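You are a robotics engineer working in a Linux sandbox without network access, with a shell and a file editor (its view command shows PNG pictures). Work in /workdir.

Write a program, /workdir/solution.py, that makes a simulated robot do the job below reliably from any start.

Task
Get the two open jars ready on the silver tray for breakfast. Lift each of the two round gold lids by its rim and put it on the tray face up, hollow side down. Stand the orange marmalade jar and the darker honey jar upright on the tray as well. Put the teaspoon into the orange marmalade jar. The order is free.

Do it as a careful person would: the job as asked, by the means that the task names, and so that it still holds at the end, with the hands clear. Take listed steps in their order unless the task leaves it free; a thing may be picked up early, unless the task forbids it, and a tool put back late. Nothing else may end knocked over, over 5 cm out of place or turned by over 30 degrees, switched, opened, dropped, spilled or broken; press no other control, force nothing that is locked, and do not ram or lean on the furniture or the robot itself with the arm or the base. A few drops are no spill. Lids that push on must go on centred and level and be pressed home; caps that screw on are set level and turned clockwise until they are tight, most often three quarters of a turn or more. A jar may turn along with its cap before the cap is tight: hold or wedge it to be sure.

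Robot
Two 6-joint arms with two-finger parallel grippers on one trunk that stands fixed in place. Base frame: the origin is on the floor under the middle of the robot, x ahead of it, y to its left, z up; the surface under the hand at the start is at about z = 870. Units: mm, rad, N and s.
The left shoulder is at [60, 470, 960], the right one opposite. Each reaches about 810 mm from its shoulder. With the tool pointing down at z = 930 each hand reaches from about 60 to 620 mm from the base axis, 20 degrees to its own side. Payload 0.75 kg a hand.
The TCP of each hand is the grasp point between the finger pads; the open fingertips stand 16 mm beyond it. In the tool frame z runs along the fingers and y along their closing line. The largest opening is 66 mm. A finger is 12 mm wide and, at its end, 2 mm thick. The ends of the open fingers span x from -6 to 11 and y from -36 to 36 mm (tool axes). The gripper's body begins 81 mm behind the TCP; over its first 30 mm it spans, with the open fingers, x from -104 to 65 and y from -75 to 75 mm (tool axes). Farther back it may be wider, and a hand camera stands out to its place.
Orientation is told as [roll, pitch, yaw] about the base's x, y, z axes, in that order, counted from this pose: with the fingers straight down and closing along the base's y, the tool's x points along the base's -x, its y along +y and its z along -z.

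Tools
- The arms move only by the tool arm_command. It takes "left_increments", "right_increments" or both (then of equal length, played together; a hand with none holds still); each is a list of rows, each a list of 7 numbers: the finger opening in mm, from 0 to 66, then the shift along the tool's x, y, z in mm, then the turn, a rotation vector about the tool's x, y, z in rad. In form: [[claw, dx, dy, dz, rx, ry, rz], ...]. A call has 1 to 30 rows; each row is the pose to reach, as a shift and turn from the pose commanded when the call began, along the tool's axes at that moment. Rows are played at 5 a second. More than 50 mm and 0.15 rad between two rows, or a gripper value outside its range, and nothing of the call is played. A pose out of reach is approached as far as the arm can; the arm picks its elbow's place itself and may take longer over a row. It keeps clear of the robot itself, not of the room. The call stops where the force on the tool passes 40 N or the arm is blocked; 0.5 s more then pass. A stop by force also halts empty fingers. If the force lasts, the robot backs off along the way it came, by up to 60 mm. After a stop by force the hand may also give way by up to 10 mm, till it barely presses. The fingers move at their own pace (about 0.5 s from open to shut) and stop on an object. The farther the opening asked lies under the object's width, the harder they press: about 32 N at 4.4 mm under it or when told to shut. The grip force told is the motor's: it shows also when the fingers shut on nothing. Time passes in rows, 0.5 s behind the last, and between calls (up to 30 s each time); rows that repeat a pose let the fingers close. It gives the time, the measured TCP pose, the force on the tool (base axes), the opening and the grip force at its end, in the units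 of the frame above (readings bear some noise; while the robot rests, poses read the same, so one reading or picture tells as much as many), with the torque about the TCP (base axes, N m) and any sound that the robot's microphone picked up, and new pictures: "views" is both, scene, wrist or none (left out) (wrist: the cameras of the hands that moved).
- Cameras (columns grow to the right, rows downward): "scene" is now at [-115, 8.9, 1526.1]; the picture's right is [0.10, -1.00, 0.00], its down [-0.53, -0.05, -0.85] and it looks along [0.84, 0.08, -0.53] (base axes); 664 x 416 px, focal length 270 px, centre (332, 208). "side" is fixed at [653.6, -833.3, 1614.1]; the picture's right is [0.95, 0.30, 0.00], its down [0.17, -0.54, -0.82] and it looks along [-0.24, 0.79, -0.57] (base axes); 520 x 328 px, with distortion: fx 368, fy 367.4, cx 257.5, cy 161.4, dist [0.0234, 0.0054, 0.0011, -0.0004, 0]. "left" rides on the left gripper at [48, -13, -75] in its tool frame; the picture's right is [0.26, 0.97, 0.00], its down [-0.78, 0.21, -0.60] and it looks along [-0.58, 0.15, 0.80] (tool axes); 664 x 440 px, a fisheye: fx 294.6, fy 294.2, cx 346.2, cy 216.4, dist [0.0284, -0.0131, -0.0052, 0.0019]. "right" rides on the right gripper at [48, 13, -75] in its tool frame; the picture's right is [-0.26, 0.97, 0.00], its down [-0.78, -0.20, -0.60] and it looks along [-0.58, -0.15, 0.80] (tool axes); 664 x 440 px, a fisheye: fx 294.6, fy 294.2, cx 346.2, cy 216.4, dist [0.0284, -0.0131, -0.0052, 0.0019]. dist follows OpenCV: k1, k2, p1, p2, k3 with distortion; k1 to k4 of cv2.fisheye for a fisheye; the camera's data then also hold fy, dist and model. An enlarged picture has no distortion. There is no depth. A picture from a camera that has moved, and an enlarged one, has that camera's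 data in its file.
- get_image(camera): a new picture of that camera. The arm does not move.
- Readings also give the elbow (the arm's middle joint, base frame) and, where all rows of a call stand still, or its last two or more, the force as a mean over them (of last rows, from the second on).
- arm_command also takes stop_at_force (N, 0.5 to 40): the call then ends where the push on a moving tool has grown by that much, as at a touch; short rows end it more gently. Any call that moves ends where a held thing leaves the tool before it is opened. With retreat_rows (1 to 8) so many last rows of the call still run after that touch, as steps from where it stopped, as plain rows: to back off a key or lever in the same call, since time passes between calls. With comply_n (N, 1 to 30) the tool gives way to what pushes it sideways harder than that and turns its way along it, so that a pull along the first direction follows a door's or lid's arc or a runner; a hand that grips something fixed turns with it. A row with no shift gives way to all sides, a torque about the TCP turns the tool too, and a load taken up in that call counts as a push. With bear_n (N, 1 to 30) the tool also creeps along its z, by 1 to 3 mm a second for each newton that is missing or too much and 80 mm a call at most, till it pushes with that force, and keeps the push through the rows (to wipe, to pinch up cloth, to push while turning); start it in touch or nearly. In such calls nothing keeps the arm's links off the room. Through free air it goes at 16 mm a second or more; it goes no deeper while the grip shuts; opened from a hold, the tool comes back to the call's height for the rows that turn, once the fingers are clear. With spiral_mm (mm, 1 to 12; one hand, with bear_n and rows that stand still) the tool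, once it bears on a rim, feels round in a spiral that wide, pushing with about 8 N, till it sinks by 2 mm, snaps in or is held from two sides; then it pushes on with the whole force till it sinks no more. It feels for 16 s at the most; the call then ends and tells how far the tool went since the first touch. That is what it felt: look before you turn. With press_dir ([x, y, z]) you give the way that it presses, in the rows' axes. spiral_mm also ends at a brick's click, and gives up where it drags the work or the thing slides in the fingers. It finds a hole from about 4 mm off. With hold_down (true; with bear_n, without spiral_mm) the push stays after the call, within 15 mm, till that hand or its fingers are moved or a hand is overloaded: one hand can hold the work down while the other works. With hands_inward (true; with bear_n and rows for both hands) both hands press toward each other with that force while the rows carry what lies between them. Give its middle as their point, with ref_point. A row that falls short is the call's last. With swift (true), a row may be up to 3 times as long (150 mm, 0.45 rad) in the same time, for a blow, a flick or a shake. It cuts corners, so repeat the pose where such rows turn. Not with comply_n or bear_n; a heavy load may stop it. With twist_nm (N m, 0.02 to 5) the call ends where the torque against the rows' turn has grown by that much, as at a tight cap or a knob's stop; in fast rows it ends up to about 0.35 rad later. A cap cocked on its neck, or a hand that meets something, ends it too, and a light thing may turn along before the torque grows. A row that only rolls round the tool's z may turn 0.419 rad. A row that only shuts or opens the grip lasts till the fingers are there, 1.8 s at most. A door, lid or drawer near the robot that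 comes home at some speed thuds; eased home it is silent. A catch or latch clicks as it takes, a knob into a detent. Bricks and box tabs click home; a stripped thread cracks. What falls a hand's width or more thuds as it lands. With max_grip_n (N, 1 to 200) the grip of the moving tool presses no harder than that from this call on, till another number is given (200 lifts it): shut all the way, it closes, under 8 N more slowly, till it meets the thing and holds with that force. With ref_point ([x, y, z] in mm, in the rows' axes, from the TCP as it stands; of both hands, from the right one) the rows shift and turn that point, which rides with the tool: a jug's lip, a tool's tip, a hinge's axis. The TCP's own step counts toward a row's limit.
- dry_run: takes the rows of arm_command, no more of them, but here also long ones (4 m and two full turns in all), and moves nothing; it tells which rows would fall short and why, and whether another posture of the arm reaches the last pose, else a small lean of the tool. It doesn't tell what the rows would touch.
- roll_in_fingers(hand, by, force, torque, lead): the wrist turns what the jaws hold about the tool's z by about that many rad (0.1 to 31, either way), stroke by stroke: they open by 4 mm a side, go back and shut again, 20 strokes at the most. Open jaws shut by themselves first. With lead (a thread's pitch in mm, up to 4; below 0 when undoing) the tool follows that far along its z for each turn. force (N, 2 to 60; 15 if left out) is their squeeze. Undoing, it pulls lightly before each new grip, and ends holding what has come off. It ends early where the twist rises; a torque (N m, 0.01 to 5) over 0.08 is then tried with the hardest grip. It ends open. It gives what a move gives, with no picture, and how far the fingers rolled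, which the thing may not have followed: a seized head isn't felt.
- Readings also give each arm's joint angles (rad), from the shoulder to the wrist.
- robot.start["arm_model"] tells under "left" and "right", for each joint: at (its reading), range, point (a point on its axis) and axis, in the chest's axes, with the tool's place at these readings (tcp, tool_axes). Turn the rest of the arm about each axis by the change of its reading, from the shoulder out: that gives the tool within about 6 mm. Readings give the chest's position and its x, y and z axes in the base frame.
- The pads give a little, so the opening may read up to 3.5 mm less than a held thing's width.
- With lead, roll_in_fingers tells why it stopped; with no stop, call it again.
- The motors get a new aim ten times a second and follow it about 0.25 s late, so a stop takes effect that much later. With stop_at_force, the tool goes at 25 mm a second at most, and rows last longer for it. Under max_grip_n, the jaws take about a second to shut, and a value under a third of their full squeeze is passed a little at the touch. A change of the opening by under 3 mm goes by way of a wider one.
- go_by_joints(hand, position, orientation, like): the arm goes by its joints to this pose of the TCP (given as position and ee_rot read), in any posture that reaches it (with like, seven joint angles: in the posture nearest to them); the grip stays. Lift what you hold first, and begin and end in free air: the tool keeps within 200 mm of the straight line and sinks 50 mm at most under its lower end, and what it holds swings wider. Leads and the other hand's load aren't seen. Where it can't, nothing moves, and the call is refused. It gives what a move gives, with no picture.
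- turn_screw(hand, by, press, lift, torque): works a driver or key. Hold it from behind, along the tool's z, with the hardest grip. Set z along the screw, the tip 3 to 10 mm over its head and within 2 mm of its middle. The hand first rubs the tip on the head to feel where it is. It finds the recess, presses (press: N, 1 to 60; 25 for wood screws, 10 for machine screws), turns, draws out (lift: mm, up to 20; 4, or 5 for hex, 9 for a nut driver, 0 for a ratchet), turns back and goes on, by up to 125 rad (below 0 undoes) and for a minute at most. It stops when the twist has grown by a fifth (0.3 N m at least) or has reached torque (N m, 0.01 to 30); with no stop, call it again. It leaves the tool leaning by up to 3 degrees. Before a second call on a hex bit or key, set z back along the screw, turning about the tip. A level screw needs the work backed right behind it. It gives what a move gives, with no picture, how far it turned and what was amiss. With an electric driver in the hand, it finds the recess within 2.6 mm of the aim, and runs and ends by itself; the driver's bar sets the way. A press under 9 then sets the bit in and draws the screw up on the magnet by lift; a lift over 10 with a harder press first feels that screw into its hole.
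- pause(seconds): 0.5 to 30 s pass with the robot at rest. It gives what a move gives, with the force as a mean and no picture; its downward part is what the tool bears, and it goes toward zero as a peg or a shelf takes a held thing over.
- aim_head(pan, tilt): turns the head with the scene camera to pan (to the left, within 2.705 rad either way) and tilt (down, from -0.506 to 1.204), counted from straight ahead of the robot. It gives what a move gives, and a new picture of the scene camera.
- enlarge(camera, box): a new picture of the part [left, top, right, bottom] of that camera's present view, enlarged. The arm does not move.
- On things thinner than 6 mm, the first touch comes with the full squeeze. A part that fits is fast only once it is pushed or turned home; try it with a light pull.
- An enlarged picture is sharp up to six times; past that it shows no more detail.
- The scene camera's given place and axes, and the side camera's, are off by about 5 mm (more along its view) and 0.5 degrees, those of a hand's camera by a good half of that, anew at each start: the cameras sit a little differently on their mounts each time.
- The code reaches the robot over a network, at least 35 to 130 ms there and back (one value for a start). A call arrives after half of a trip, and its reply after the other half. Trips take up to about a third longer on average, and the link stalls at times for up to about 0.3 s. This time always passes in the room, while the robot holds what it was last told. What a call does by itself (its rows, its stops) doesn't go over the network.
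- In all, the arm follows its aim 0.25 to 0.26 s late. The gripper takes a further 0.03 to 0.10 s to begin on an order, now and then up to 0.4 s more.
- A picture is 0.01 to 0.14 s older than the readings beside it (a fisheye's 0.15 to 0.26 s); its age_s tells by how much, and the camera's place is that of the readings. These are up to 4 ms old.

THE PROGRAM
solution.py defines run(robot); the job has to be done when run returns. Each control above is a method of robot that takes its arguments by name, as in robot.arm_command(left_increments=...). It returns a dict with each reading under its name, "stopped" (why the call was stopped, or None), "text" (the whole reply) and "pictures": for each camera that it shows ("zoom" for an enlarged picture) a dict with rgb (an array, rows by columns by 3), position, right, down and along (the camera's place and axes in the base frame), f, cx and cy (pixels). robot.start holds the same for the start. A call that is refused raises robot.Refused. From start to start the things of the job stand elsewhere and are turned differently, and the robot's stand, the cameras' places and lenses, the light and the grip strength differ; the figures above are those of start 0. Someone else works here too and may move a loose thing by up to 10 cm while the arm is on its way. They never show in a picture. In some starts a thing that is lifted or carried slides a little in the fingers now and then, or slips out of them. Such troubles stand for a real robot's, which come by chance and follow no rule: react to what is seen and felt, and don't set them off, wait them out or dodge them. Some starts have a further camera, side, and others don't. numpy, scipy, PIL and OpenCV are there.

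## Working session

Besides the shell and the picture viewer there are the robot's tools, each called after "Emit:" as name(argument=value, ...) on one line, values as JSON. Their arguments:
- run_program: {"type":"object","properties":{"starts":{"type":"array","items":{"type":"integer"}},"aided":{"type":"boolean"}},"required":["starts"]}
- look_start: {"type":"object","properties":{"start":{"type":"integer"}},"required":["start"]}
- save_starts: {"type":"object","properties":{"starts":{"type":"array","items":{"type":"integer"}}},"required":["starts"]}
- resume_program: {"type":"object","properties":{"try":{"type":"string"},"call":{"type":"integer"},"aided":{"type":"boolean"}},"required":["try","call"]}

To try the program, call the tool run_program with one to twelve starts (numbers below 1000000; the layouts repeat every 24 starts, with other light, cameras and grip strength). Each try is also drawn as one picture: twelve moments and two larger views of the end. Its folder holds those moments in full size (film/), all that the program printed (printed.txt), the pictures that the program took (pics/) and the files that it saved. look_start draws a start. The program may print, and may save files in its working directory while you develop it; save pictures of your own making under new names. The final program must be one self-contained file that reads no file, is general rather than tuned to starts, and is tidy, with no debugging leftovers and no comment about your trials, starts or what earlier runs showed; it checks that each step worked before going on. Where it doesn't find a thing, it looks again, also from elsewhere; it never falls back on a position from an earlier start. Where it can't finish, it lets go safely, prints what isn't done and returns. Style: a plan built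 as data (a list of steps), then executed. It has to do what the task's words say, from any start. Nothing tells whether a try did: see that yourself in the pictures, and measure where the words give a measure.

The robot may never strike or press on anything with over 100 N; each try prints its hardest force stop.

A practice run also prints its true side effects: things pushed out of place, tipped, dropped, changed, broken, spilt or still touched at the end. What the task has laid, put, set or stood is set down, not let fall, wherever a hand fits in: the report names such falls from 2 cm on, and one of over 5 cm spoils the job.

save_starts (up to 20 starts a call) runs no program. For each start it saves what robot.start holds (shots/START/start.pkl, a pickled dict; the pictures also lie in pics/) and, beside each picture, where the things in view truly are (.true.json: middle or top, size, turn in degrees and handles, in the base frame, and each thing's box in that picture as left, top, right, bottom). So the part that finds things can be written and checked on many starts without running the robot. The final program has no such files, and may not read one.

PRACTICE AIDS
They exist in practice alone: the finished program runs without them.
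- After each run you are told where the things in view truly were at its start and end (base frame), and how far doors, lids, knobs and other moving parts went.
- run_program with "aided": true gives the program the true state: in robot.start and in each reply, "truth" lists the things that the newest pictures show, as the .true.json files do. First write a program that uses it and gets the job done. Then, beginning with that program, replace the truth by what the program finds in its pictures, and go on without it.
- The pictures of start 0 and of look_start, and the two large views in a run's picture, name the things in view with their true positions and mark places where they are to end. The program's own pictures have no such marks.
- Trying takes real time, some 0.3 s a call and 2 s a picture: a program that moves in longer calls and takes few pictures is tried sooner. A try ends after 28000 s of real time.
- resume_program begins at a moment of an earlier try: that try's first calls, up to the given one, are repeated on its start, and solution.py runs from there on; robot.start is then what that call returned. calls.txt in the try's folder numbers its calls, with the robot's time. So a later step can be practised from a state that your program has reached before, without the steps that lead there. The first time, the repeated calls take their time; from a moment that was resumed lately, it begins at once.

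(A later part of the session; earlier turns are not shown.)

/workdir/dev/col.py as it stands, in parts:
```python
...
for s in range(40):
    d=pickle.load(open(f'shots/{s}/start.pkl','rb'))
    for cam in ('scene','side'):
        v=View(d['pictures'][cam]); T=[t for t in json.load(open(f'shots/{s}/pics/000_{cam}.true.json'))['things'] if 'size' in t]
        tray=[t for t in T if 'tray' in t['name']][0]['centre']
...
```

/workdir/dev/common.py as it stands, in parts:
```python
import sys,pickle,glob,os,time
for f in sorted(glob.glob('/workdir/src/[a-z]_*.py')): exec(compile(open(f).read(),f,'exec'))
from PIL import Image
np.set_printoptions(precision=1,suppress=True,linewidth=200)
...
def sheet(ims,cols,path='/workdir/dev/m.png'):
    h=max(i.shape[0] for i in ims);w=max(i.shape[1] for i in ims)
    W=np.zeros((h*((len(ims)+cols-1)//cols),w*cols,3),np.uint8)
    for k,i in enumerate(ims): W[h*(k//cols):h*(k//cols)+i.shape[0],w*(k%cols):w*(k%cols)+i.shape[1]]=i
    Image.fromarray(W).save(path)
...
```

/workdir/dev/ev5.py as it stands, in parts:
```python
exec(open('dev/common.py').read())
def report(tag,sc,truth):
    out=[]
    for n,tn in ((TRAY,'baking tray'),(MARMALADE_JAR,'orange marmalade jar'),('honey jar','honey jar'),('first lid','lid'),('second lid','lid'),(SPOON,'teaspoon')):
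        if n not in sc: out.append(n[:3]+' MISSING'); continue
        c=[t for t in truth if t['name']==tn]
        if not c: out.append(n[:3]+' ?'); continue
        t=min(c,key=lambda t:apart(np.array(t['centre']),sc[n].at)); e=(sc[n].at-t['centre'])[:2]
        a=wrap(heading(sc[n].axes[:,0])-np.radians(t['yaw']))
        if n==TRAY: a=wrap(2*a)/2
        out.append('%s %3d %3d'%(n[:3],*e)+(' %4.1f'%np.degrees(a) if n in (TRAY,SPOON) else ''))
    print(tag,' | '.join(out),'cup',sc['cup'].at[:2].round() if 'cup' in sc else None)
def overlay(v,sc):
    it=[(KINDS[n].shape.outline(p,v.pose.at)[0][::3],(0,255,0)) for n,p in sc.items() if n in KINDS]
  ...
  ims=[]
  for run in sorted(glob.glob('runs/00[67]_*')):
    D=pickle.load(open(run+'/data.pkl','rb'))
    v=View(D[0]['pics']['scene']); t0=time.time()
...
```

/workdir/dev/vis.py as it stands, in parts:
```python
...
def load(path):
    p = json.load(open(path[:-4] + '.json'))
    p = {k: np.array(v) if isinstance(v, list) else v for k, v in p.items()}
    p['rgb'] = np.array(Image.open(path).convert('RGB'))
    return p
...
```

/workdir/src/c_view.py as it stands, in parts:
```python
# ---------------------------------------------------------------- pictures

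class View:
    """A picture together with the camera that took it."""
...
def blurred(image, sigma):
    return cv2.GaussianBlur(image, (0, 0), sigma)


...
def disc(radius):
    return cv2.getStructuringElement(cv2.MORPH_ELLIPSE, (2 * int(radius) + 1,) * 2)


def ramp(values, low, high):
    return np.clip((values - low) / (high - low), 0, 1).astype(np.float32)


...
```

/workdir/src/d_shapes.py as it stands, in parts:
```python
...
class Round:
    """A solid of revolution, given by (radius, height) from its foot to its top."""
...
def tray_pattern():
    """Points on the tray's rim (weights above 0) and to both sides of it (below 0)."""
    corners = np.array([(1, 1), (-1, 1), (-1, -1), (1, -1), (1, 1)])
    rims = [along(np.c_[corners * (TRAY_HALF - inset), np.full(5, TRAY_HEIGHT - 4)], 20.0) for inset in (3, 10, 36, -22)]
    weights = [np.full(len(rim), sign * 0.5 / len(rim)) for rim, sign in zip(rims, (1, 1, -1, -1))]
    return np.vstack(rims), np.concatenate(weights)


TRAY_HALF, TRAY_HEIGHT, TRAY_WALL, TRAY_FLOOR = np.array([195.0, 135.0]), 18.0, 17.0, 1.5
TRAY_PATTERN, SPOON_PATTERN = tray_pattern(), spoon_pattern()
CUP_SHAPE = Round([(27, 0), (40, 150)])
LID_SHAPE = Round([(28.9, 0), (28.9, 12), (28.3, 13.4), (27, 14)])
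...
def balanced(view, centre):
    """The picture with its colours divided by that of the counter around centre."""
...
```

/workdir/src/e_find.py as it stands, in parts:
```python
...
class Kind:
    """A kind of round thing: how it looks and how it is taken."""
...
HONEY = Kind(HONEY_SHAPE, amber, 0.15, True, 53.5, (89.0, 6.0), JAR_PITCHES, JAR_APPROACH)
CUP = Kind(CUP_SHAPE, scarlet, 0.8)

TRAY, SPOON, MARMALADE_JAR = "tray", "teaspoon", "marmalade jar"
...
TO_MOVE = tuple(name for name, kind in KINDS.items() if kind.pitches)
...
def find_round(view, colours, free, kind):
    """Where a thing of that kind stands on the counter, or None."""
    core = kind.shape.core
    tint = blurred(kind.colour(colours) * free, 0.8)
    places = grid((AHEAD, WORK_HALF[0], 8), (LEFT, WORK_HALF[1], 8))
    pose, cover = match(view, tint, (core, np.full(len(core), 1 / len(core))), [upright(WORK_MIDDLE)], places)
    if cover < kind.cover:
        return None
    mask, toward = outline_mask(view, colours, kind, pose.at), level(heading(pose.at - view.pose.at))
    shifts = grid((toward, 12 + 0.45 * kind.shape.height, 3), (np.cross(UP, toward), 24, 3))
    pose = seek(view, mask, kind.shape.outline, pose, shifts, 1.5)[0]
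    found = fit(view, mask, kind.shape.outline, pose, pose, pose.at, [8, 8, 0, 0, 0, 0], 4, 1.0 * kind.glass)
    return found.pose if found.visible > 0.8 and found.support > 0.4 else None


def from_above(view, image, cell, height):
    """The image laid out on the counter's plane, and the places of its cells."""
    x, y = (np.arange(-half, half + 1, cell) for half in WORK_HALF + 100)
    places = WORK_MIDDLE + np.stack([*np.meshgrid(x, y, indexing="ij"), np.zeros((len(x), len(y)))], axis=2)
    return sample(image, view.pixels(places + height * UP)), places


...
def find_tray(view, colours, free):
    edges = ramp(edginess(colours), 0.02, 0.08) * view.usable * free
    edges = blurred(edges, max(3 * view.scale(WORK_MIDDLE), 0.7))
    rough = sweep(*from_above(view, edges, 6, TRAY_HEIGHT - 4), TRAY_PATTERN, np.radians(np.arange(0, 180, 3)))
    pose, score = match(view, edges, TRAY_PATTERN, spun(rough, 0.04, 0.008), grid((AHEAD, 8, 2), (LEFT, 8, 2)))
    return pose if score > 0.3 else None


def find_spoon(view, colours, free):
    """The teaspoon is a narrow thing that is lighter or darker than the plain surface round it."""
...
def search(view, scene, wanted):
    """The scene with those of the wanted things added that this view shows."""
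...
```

View /workdir/dev/m.png

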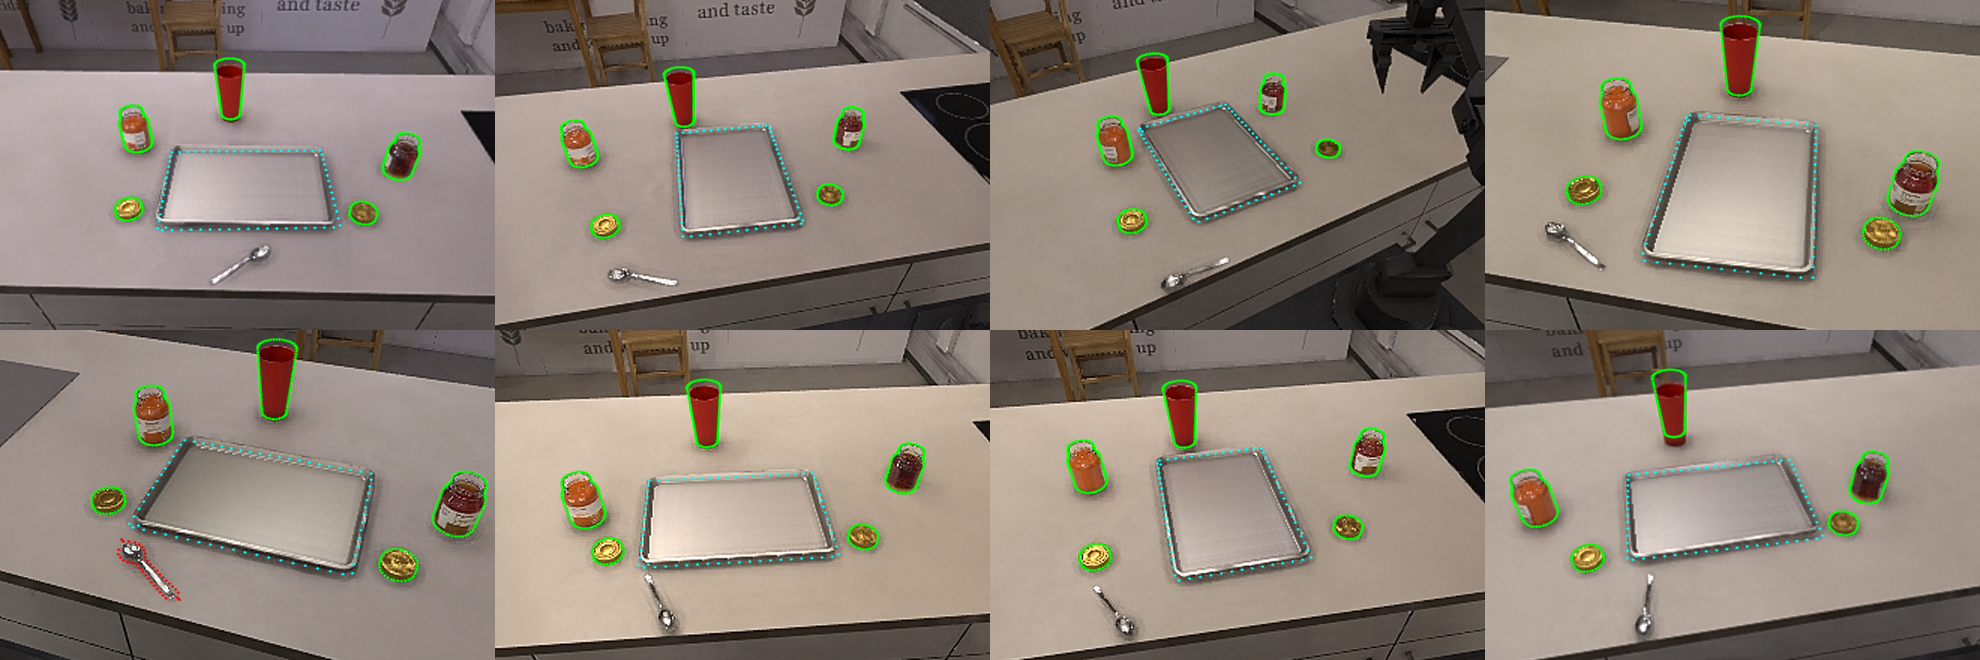

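```bash
cd /workdir && cat > dev/t5.py <<'E'
exec(open('dev/common.py').read())
ims=[]
for run in sorted(glob.glob('runs/00[67]_*'))[:3]:
    D=pickle.load(open(run+'/data.pkl','rb'))
    view=View(D[0]['pics']['scene']); colours=balanced(view,WORK_MIDDLE)
    grey, places = from_above(view, colours.mean(axis=2), 2.5, 5)
    plain = cv2.medianBlur(np.clip(grey * 100, 0, 255).astype(np.uint8), 27) / np.float32(100)
    odd = ramp(np.abs(grey / (plain + 0.01) - 1), 0.12, 0.35) * ramp(plain, 0.45, 0.55)
    for a in (grey/1.5,plain/1.5,odd): ims.append(np.repeat((np.clip(a,0,1)*255).astype(np.uint8)[::-1,::-1,None],3,2))
sheet(ims,3)
E
python dev/t5.py
```

```text
(no output)
```

View /workdir/dev/m.png

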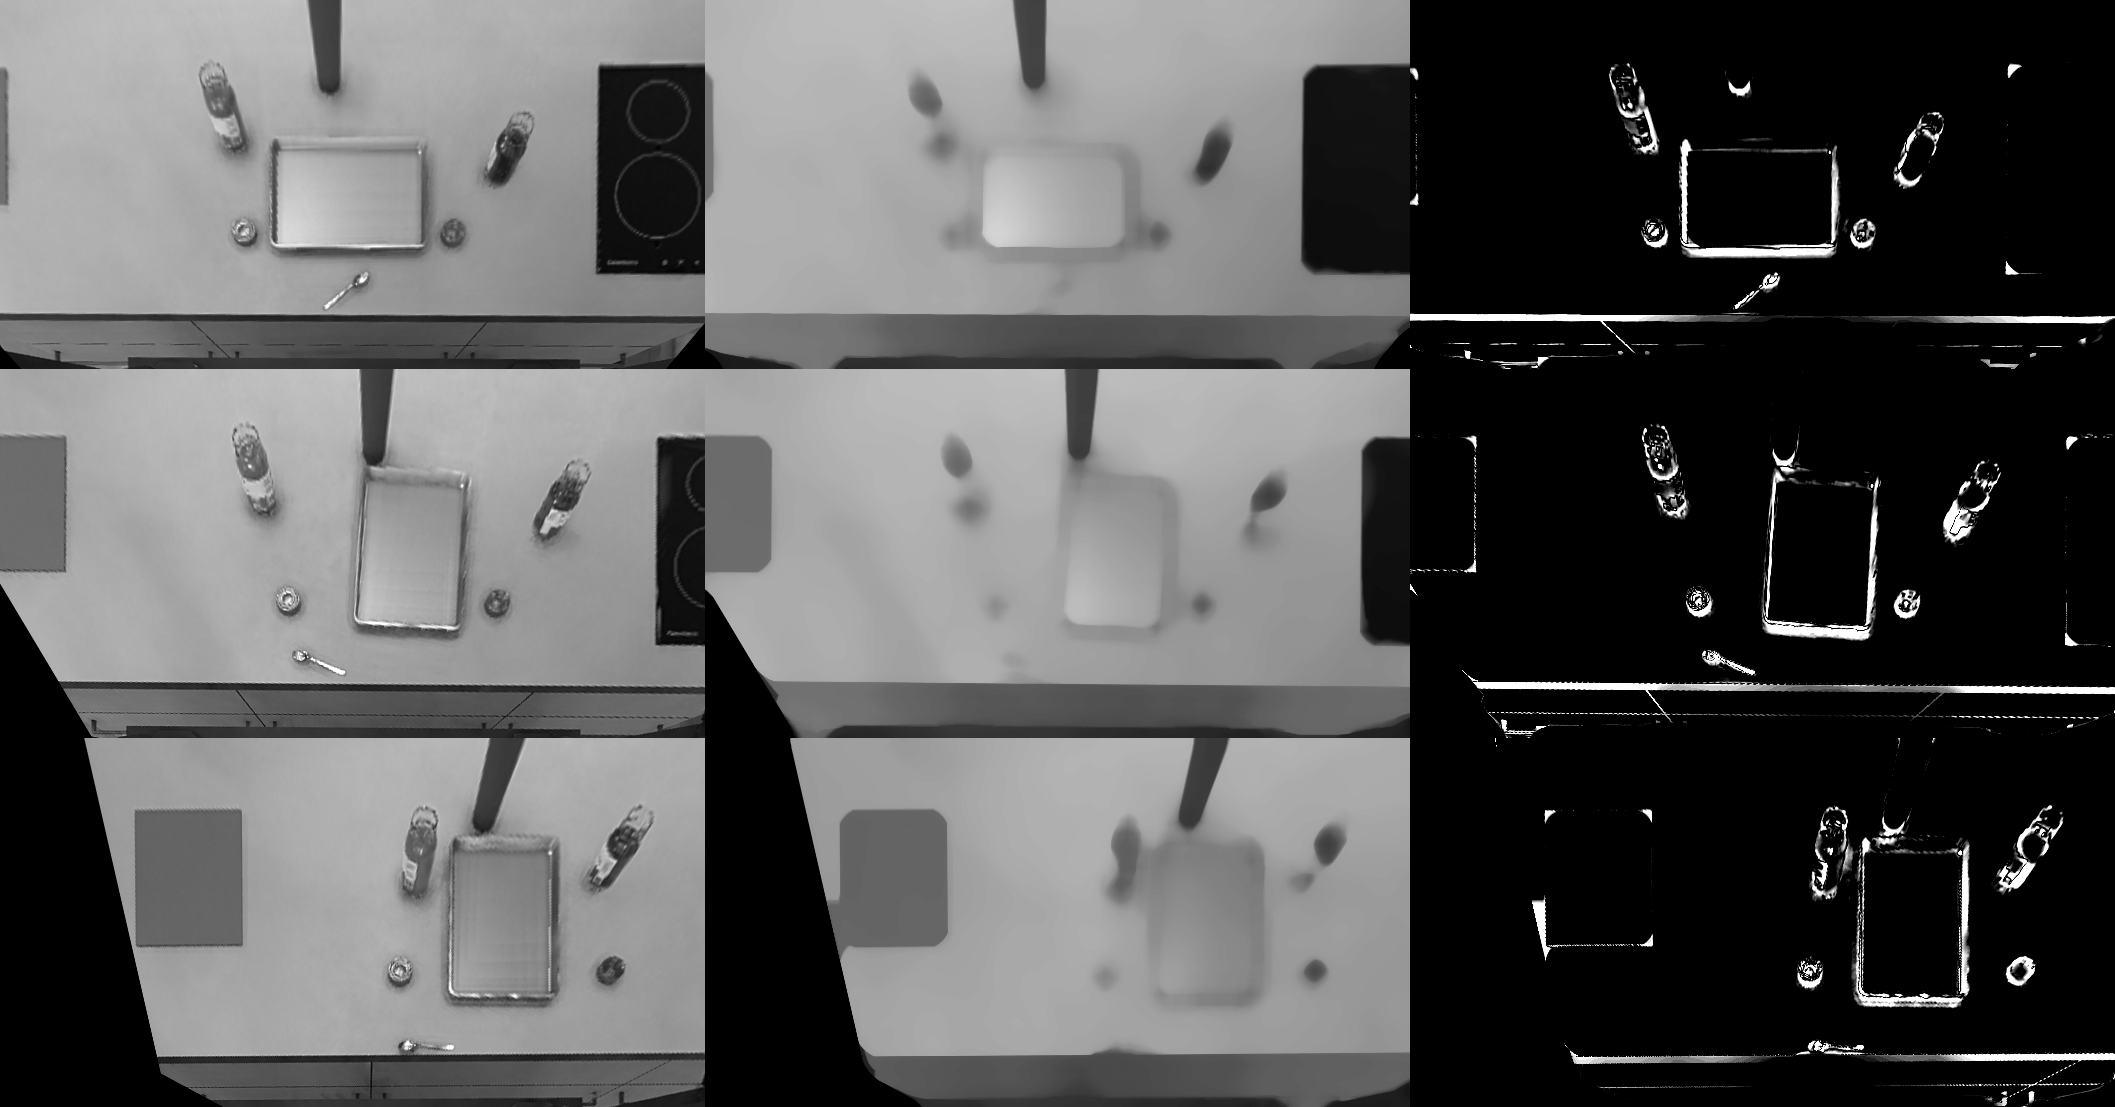

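```bash
cd /workdir && python - <<'E'
s=open('src/e_find.py').read()
s=s.replace('''    odd = ramp(np.abs(grey / (plain + 0.01) - 1), 0.12, 0.35) * ramp(plain, 0.45, 0.55)
    odd *= from_above(view, free, 2.5, 5)[0]
''','''    patches = ndimage.label(plain > 0.75)[0]
    largest = (patches == np.bincount(patches[patches > 0], minlength=1).argmax()).astype(np.uint8)
    counter = cv2.erode(cv2.fillConvexPoly(largest * 0, cv2.convexHull(cv2.findNonZero(largest)), 1), disc(2))
    odd = ramp(np.abs(grey / (plain + 0.01) - 1), 0.12, 0.35) * ramp(plain, 0.4, 0.5) * counter
    odd *= from_above(view, free * view.usable, 2.5, 5)[0]
''')
s=s.replace("from_above(view, edges, 6, TRAY_HEIGHT - 4)","from_above(view, edges, 6, 6)")
s=s.replace("    return pose if score > 0.3 else None\n\n\ndef find_spoon","    DEBUG.append(round(float(score),2))\n    return pose if score > 0.3 else None\n\n\ndef find_spoon")
s=s.replace("    return pose if score > 0.3 else None\n\n\ndef search","    DEBUG.append(round(float(score),2))\n    return pose if score > 0.3 else None\n\n\ndef search")
s=s.replace("    if cover < kind.cover:","    DEBUG.append(round(float(cover),2))\n    if cover < kind.cover:")
s=s.replace("    return found.pose if found.visible","    DEBUG.append('/%.2f'%found.support)\n    return found.pose if found.visible")
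open('src/e_find.py','w').write(s)
s=open('src/d_shapes.py').read()
s=s.replace("np.full(5, TRAY_HEIGHT - 4)","np.full(5, 6)").replace("(3, 10, 36, -22)","(0, 12, 38, -24)").replace("Round([(27, 0), (40, 150)])","Round([(27, 0), (39, 138)])")
open('src/d_shapes.py','w').write(s)
s=open('dev/common.py').read()
s=s.replace("import sys,pickle,glob,os,time\n","import sys,pickle,glob,os,time\nDEBUG=[]\n")
open('dev/common.py','w').write(s)
s=open('dev/ev5.py').read()
s=s.replace("else None)\n","else None,*DEBUG); DEBUG.clear()\n")
open('dev/ev5.py','w').write(s)
E
python dev/ev5.py; cat > dev/t6.py <<'E'
__name__='x'; exec(open('dev/ev5.py').read())
import json
for s in range(0,40,2):
  S=pickle.load(open(f'shots/{s}/start.pkl','rb'))
  for cam in ('scene','side'):
    if cam not in S['pictures']: continue
    v=View(S['pictures'][cam]); report(f'{s} {cam}',search(v,{},(*TO_MOVE,SPOON)),json.load(open(f'shots/{s}/pics/000_{cam}.true.json'))['things'])
E
python dev/t6.py
```

```text
006_start1 2.1s tra  -2  -6  0.5 | mar  12  -3 | hon   6  -5 | fir   6  -4 | sec   8  -4 | tea   9  -5 -0.0 cup [866.  59.] 0.96 /0.95 0.55 /0.78 0.58 /0.99 0.94 /1.00 0.92 /1.00 0.64 0.57
006_start2 1.7s tra  -2  -5  0.0 | mar  13  -5 | hon   3  -6 | fir   3  -4 | sec   8  -4 | tea   9  -3 -1.7 cup [861. -54.] 0.97 /1.00 0.55 /0.75 0.54 /0.86 0.91 /1.00 0.88 /1.00 0.69 0.6
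007_start12 1.7s tra   2  -2 -0.2 | mar  11   0 | hon  11  -5 | fir   7  -5 | sec   3  -1 | tea 314 722 -90.2 cup [ 866. -331.] 0.96 /1.00 0.74 /0.77 0.49 /0.85 0.92 /1.00 0.88 /1.00 0.66 0.32
007_start20 1.7s tra  -9  -7  0.0 | mar  -6  -4 | hon  -2  -2 | fir  -4  -2 | sec  -5  -3 | tea  -2  -2 -1.3 cup [843. 188.] 0.95 /0.86 0.75 /0.76 0.56 /0.90 0.95 /1.00 0.91 /1.00 0.67 0.72
007_start39 1.7s tra  -6   1  1.2 | mar  -3   4 | hon   3   3 | fir   2   2 | sec  -4   2 | tea  -1   3  2.0 cup [848. 274.] 0.96 /0.93 0.55 /0.75 0.55 /0.82 0.91 /1.00 0.91 /1.00 0.64 0.67
007_start4 1.6s tra -10   2 -0.9 | mar   0  -2 | hon -10   4 | fir  -5   3 | sec   0  -1 | tea   5   2 -0.4 cup [845. -13.] 0.95 /1.00 0.57 /0.74 0.72 /0.99 0.92 /1.00 0.84 /1.00 0.62 0.66
007_start47 1.6s tra  -6   1 -0.9 | mar   9   2 | hon  -9   2 | fir  -6   3 | sec   2   3 | tea   3   5  0.3 cup [853. -62.] 0.97 /1.00 0.95 /0.75 0.51 /0.85 0.92 /1.00 0.81 /1.00 0.69 0.7
007_start6 1.7s tra -10   7 -0.5 | mar   1   7 | hon  -1  10 | fir   0   7 | sec   0   5 | tea   4   4 -0.3 cup [851. -59.] 0.93 /0.76 0.81 /0.76 0.56 /0.95 0.93 /1.00 0.91 /1.00 0.61 0.65
0 scene tra  -8   4  0.0 | mar MISSING | hon  -1   5 | fir   0   4 | sec   2   5 | tea   3   6  1.3 cup [860. 153.] 0.91 /0.81 0.02 0.46 /0.92 0.94 /1.00 0.93 /1.00 0.57 0.61
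0 side tra   2 -10 -0.5 | mar   1  13 | hon   1   3 | fir   1   2 | sec   0   4 | tea  -1   2 -3.8 cup [856. 152.] 0.93 /0.63 0.59 /0.70 0.47 /0.78 0.97 /1.00 0.95 /1.00 0.61 0.36
2 scene tra  -4  -3 -0.9 | mar  13  -2 | hon -10   1 | fir   2  -3 | sec   8  -2 | tea   8  -1 -1.7 cup [861. -51.] 0.98 /0.98 0.56 /0.71 0.54 /0.64 0.91 /1.00 0.85 /1.00 0.52 0.55
2 side tra  -2  -9 -0.5 | mar   0   1 | hon  -2  -1 | fir  -2  -1 | sec   0   0 | tea -47 -375 16.3 cup [854. -11.] 0.8 /0.45 0.81 /0.74 0.66 /0.94 0.92 /1.00 0.9 /1.00 0.77 0.43
4 scene tra -12  -4  0.5 | mar MISSING | hon -11   5 | fir  -4   2 | sec   1  -1 | tea   3   2  1.3 cup [847. -13.] 0.95 /0.99 0.12 0.69 /0.72 0.91 /1.00 0.84 /1.00 0.48 0.65
4 side tra  -8   0  1.4 | mar  -6  -3 | hon  -8   0 | fir  -5  -3 | sec MISSING | tea -13  -7  3.0 cup [843.  -8.] 0.87 /0.57 0.25 /0.72 0.55 /1.00 0.97 /0.99 0.51 0.57 0.61
6 scene tra -10   9  0.2 | mar -23  -3 | hon  -3  11 | fir  -1   8 | sec  -1   5 | tea   4   4 -0.3 cup [846. -55.] 0.93 /0.63 0.34 /0.64 0.53 /0.99 0.93 /1.00 0.9 /1.00 0.55 0.62
6 side tra   4  -5 -0.3 | mar   1   4 | hon   1   0 | fir   2   0 | sec   2   1 | tea -64 -400 103.4 cup [858. -69.] 0.8 /0.55 0.92 /0.75 0.7 /0.73 0.96 /1.00 0.96 /1.00 0.78 0.4
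8 scene tra -18  11  0.0 | mar MISSING | hon  -8  11 | fir  -6  10 | sec  -4  14 | tea 341 483 -61.8 cup [849. 256.] 0.97 /0.95 0.13 0.62 /1.00 0.93 /1.00 0.91 /1.00 0.61 0.5
8 side tra  -4  -3  0.5 | mar -10   0 | hon 240 380 | fir -13  -6 | sec -12   0 | tea 130 -305 -49.8 cup None 0.86 /0.36 0.32 /0.76 0.96 /0.47 0.94 /1.00 0.9 /1.00 0.73 0.36
10 scene tra -11  -2 -0.9 | mar MISSING | hon   0  -6 | fir  -3  -4 | sec   0   3 | tea MISSING cup [858. 143.] 0.97 /0.91 0.55 /0.38 0.56 /0.93 0.97 /1.00 0.96 /1.00 0.55 0.19
10 side tra  -5   4  0.0 | mar   0  -3 | hon   0  -4 | fir  -1  -1 | sec  -1  -2 | tea  -4  -3 -2.2 cup [850. 146.] 0.92 /0.64 0.32 /0.41 0.16 /0.79 0.98 /1.00 0.97 /1.00 0.63 0.36
12 scene tra   2  -2  0.3 | mar   9   0 | hon -10  10 | fir   6  -4 | sec   2   0 | tea   2  -2 -1.8 cup [ 865. -330.] 0.96 /1.00 0.74 /0.78 0.35 /0.47 0.91 /1.00 0.86 /1.00 0.65 0.42
12 side tra   8  -4 -0.2 | mar  18   8 | hon MISSING | fir  -3  -6 | sec   0  -3 | tea MISSING cup None 0.77 0.58 /0.60 0.89 /0.35 0.92 /1.00 0.87 /1.00 0.56 0.19
14 scene tra -10   2  0.0 | mar MISSING | hon  -9   5 | fir  -4   2 | sec  -3  -6 | tea 278 225 -66.8 cup [838. 128.] 0.95 /0.90 0.0 0.71 /1.00 0.94 /1.00 0.86 /1.00 0.6 0.36
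14 side tra   2   4 -0.5 | mar   2  24 | hon   0   7 | fir  -1   8 | sec   0  17 | tea  -5  10 -1.7 cup [857. 143.] 0.87 /0.61 0.62 /0.77 0.68 /0.81 0.97 /1.00 0.95 /1.00 0.7 0.44
16 scene tra -18   9  0.5 | mar MISSING | hon -13   8 | fir  -3   9 | sec  -9   7 | tea  -2   9  0.6 cup [897. 202.] 0.87 /0.93 0.05 0.49 /0.81 0.88 /1.00 0.87 /1.00 0.51 0.54
16 side tra   0   1  0.0 | mar  -1   4 | hon   0   1 | fir  -1   3 | sec  -1   1 | tea MISSING cup [892. 193.] 0.83 /0.44 0.27 /0.70 0.65 /1.00 0.95 /1.00 0.95 /1.00 0.76 0.27
18 scene tra   0   1 -0.5 | mar  -4  -5 | hon   2   3 | fir   3   3 | sec   7   2 | tea -61 -597 78.2 cup [857. 197.] 0.98 /0.98 0.39 /0.61 0.72 /1.00 0.94 /1.00 0.93 /1.00 0.56 0.43
18 side tra   8  -3  0.5 | mar   0   0 | hon MISSING | fir   2  -1 | sec   1  -2 | tea MISSING cup None 0.81 /0.42 0.52 /0.68 0.99 /0.49 0.93 /1.00 0.68 /1.00 0.73 0.16
20 scene tra  -9  -5  0.5 | mar  -6  -4 | hon  -3  -1 | fir  -5  -1 | sec  -5  -3 | tea  -2   0  0.4 cup [843. 188.] 0.96 /0.88 0.75 /0.53 0.55 /0.92 0.93 /1.00 0.92 /1.00 0.66 0.74
20 side tra -11  -1  0.5 | mar   4   0 | hon   0  -1 | fir   0   0 | sec   0   2 | tea 159 -307 -57.8 cup [853. 189.] 0.88 /0.59 0.59 /0.68 0.57 /0.96 0.96 /1.00 0.91 /1.00 0.54 0.5
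22 scene tra  -6   3  0.5 | mar -22   0 | hon   5   3 | fir   2   3 | sec   2   4 | tea   3   6  1.0 cup [858. 155.] 0.97 /0.81 0.32 /0.47 0.47 /0.88 0.94 /1.00 0.91 /1.00 0.59 0.64
22 side tra   0   1  0.7 | mar  -3  -4 | hon  -2  -9 | fir  -5  -4 | sec  -4  -8 | tea MISSING cup [850. 149.] 0.94 /0.65 0.7 /0.63 0.2 /0.81 0.98 /1.00 0.97 /1.00 0.61 0.3
24 scene tra  -2  -8  0.5 | mar MISSING | hon   8  -7 | fir   6  -5 | sec   9  -5 | tea   9  -5  1.3 cup [868. 140.] 0.96 /0.83 0.19 0.47 /0.91 0.96 /1.00 0.94 /1.00 0.57 0.65
24 side tra  -4  -2 -0.5 | mar   1   7 | hon  -2   2 | fir  -2   4 | sec   0   6 | tea  -3   9 -4.7 cup [853. 146.] 0.85 /0.59 0.6 /0.78 0.64 /0.89 0.96 /1.00 0.95 /1.00 0.71 0.43
26 scene tra -14  -1 -0.5 | mar MISSING | hon -20   3 | fir  -3  -1 | sec  -1   0 | tea  -1   1 -1.7 cup [853. -47.] 0.96 /1.00 0.0 0.57 /0.57 0.94 /1.00 0.83 /1.00 0.51 0.57
26 side tra  12  -5  0.0 | mar  11   2 | hon   8   1 | fir  10   1 | sec  13   1 | tea  13   0  2.6 cup [855. -14.] 0.81 /0.42 0.87 /0.74 0.62 /0.90 0.97 /1.00 0.94 /1.00 0.79 0.44
28 scene tra -14   0  0.0 | mar MISSING | hon -10   2 | fir  -6   2 | sec  -1   1 | tea   2   4  1.3 cup [851. -10.] 0.96 /0.85 0.14 0.63 /0.65 0.95 /1.00 0.94 /1.00 0.51 0.69
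28 side tra   0   6 -0.7 | mar   5   3 | hon   6   2 | fir   5   4 | sec   4   5 | tea   0   1  1.3 cup [859.  -6.] 0.92 /0.65 0.31 /0.72 0.42 /0.75 0.98 /1.00 0.97 /1.00 0.62 0.54
30 scene tra  -8  -5 -0.5 | mar   3  -2 | hon   2  -4 | fir   2  -4 | sec   1  -3 | tea   9  -5  1.4 cup [858. -72.] 0.95 /1.00 0.83 /0.79 0.64 /1.00 0.92 /1.00 0.86 /1.00 0.61 0.59
30 side tra   6  -5  1.1 | mar  -5  -2 | hon MISSING | fir   0  -5 | sec  -3  -4 | tea -10  -3 -0.3 cup None 0.78 0.63 /0.92 0.93 /0.37 0.99 /1.00 0.98 /1.00 0.66 0.64
32 scene tra -20  -3  0.0 | mar MISSING | hon -15  10 | fir -11   7 | sec -12   0 | tea MISSING cup [827. 245.] 0.93 /0.94 0.16 0.67 /1.00 0.91 /1.00 0.9 /1.00 0.54 0.24
32 side tra   6   1  0.5 | mar   0   1 | hon 251 364 | fir   1   1 | sec   0   1 | tea 136 -303 -49.8 cup None 0.84 /0.29 0.37 /0.65 0.92 /0.41 0.97 /1.00 0.95 /1.00 0.69 0.32
34 scene tra -13  -2  0.5 | mar MISSING | hon  -1   4 | fir  -2   4 | sec  -3   1 | tea MISSING cup [852. 149.] 0.95 /0.85 0.13 0.51 /0.85 0.96 /1.00 0.92 /1.00 0.54 0.21
34 side tra   5   0  0.5 | mar   8  -7 | hon   9 -15 | fir   5  -4 | sec   7  -9 | tea MISSING cup [862. 139.] 0.92 /0.65 0.34 /0.44 0.18 /0.78 0.98 /1.00 0.95 /1.00 0.6 0.29
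36 scene tra   0   2  0.1 | mar   6   3 | hon MISSING | fir   4   1 | sec   1   3 | tea   4   2 -1.8 cup [ 858. -326.] 0.93 /0.95 0.7 /0.77 0.11 0.92 /1.00 0.82 /1.00 0.63 0.44
36 side tra  -4  -2 -0.2 | mar  -5  12 | hon   1 -15 | fir  -1  -7 | sec   0 -13 | tea -11 -15 -6.2 cup [ 855. -336.] 0.91 /0.61 0.71 /0.53 0.54 /0.89 0.97 /1.00 0.94 /1.00 0.48 0.41
38 scene tra   2  -2 -0.5 | mar MISSING | hon  13  -7 | fir  10  -4 | sec  12   0 | tea  10   0  1.7 cup [879. 131.] 0.94 /0.97 0.2 0.73 /1.00 0.95 /1.00 0.94 /1.00 0.59 0.61
38 side tra   2   2 -0.9 | mar  -3  18 | hon 197 414 | fir  -2   6 | sec  -4  12 | tea  -5   4  1.7 cup None 0.71 0.35 /0.76 1.0 /0.57 0.87 /1.00 0.79 /1.00 0.69 0.4
```

```bash
cd /workdir && python - <<'E'
s=open('src/e_find.py').read()
s=s.replace('''    patches = ndimage.label(plain > 0.75)[0]
''','''    patches = ndimage.label(plain > 0.68)[0]
''')
s=s.replace('''    odd = ramp(np.abs(grey / (plain + 0.01) - 1), 0.12, 0.35) * ramp(plain, 0.4, 0.5) * counter
    odd *= from_above(view, free * view.usable, 2.5, 5)[0]
''','''    open_counter = counter * from_above(view, free * view.usable, 2.5, 5)[0]
    glints = ramp(grey / np.maximum(plain, 0.85), 1.15, 1.35) * open_counter * (plain > 0.6)
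    odd = ramp(np.abs(grey / (plain + 0.01) - 1), 0.1, 0.3) * open_counter * ramp(blurred(glints, 16), 0.001, 0.005)
''')
s=s.replace("CUP = Kind(CUP_SHAPE, scarlet, 0.8)","CUP = Kind(CUP_SHAPE, scarlet, 0.7)")
s=s.replace("return found.pose if found.visible > 0.8 and found.support > 0.4 else None","return found.pose if kind is CUP or (found.visible > 0.8 and found.support > 0.5) else None")
open('src/e_find.py','w').write(s)
E
python dev/ev5.py | sed 's/tra.*tea/tea/'; python dev/t6.py | sed 's/tra.*hon/hon/; s/fir.*tea/tea/; s/cup.* \(.*\)$/\1/'
```

```text
006_start1 1.9s tea -56  -2 149.2 cup [866.  59.] 0.96 /0.95 0.55 /0.78 0.58 /0.99 0.94 /1.00 0.92 /1.00 0.64 0.4
006_start2 1.7s tea  10  -1 -1.7 cup [861. -54.] 0.97 /1.00 0.55 /0.75 0.54 /0.86 0.91 /1.00 0.88 /1.00 0.69 0.6
007_start12 1.7s tea   1  -1 -2.7 cup [ 866. -331.] 0.96 /1.00 0.74 /0.77 0.49 /0.85 0.92 /1.00 0.88 /1.00 0.66 0.36
007_start20 2.0s tea  -3  -3 -0.4 cup [843. 188.] 0.95 /0.86 0.75 /0.76 0.56 /0.90 0.95 /1.00 0.91 /1.00 0.67 0.72
007_start39 2.0s tea  -1   3  2.0 cup [848. 274.] 0.96 /0.93 0.55 /0.75 0.55 /0.82 0.91 /1.00 0.91 /1.00 0.64 0.67
007_start4 2.0s tea   4   1 -0.4 cup [845. -13.] 0.95 /1.00 0.57 /0.74 0.72 /0.99 0.92 /1.00 0.84 /1.00 0.62 0.65
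007_start47 1.9s tea   3   5  0.3 cup [853. -62.] 0.97 /1.00 0.95 /0.75 0.51 /0.85 0.92 /1.00 0.81 /1.00 0.69 0.7
007_start6 1.8s tea   4   4 -0.3 cup [851. -59.] 0.93 /0.76 0.81 /0.76 0.56 /0.95 0.93 /1.00 0.91 /1.00 0.61 0.65
0 scene hon  -1   5 | tea   3   6  1.3 0.61
0 side hon   1   3 | tea  -2   6 -3.8 0.36
2 scene hon -10   1 | tea -47 -73 23.2 0.44
2 side hon  -2  -1 | tea -83 -33 14.6 0.32
4 scene hon -11   5 | tea   3   2  1.3 0.65
4 side hon  -8   0 | tea -13  -7  3.0 0.61
6 scene hon  -3  11 | tea   4   4 -0.3 0.62
6 side hon   1   0 | tea   3   3 -3.7 0.38
8 scene hon  -8  11 | tea MISSING 0.26
8 side hon -13  -7 | tea -16  -7 -1.8 0.45
10 scene hon   0  -6 | tea 321 332 -170.2 0.31
10 side hon   0  -4 | tea  -2  -2 -3.0 0.36
12 scene hon MISSING | tea MISSING 0.13
12 side hon  -2  -7 | tea MISSING 0.19
14 scene hon  -9   5 | tea MISSING 0.27
14 side hon   0   7 | tea  -5   9 -1.7 0.44
16 scene hon -13   8 | tea  -2   9  0.6 0.54
16 side hon   0   1 | tea  -4   4 -2.0 0.57
18 scene hon   2   3 | tea 509  98 168.2 0.41
18 side hon   2  -1 | tea MISSING 0.07
20 scene hon  -3  -1 | tea 300 138 155.6 0.44
20 side hon   0  -1 | tea 215 -190 78.4 0.41
22 scene hon   5   3 | tea 416 315 -121.6 0.52
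22 side hon  -2  -9 | tea  -7  -7 -3.3 0.31
24 scene hon   8  -7 | tea  10  -4  1.3 0.64
24 side hon  -2   2 | tea  -3  10 -4.7 0.43
26 scene hon -20   3 | tea  -1   1 -1.7 0.57
26 side hon   8   1 | tea  13   0  2.6 0.44
28 scene hon -10   2 | tea   2   4  1.3 0.69
28 side hon   6   2 | tea   0   1  1.3 0.54
30 scene hon   2  -4 | tea   9  -5  1.4 0.59
30 side hon   1  -4 | tea -10  -3 -0.3 0.64
32 scene hon -15  10 | tea  -8   6 -0.2 0.61
32 side hon   0   1 | tea  -1   0 -1.8 0.45
34 scene hon  -1   4 | tea -69  -2 -109.3 0.42
34 side hon   9 -15 | tea   3  -8 -0.4 0.37
36 scene hon MISSING | tea   4   2 -1.8 0.44
36 side hon   1 -15 | tea -11 -15 -6.2 0.41
38 scene hon  13  -7 | tea  10   0  1.7 0.61
38 side hon   0   5 | tea  -5   4  1.7 0.4
```

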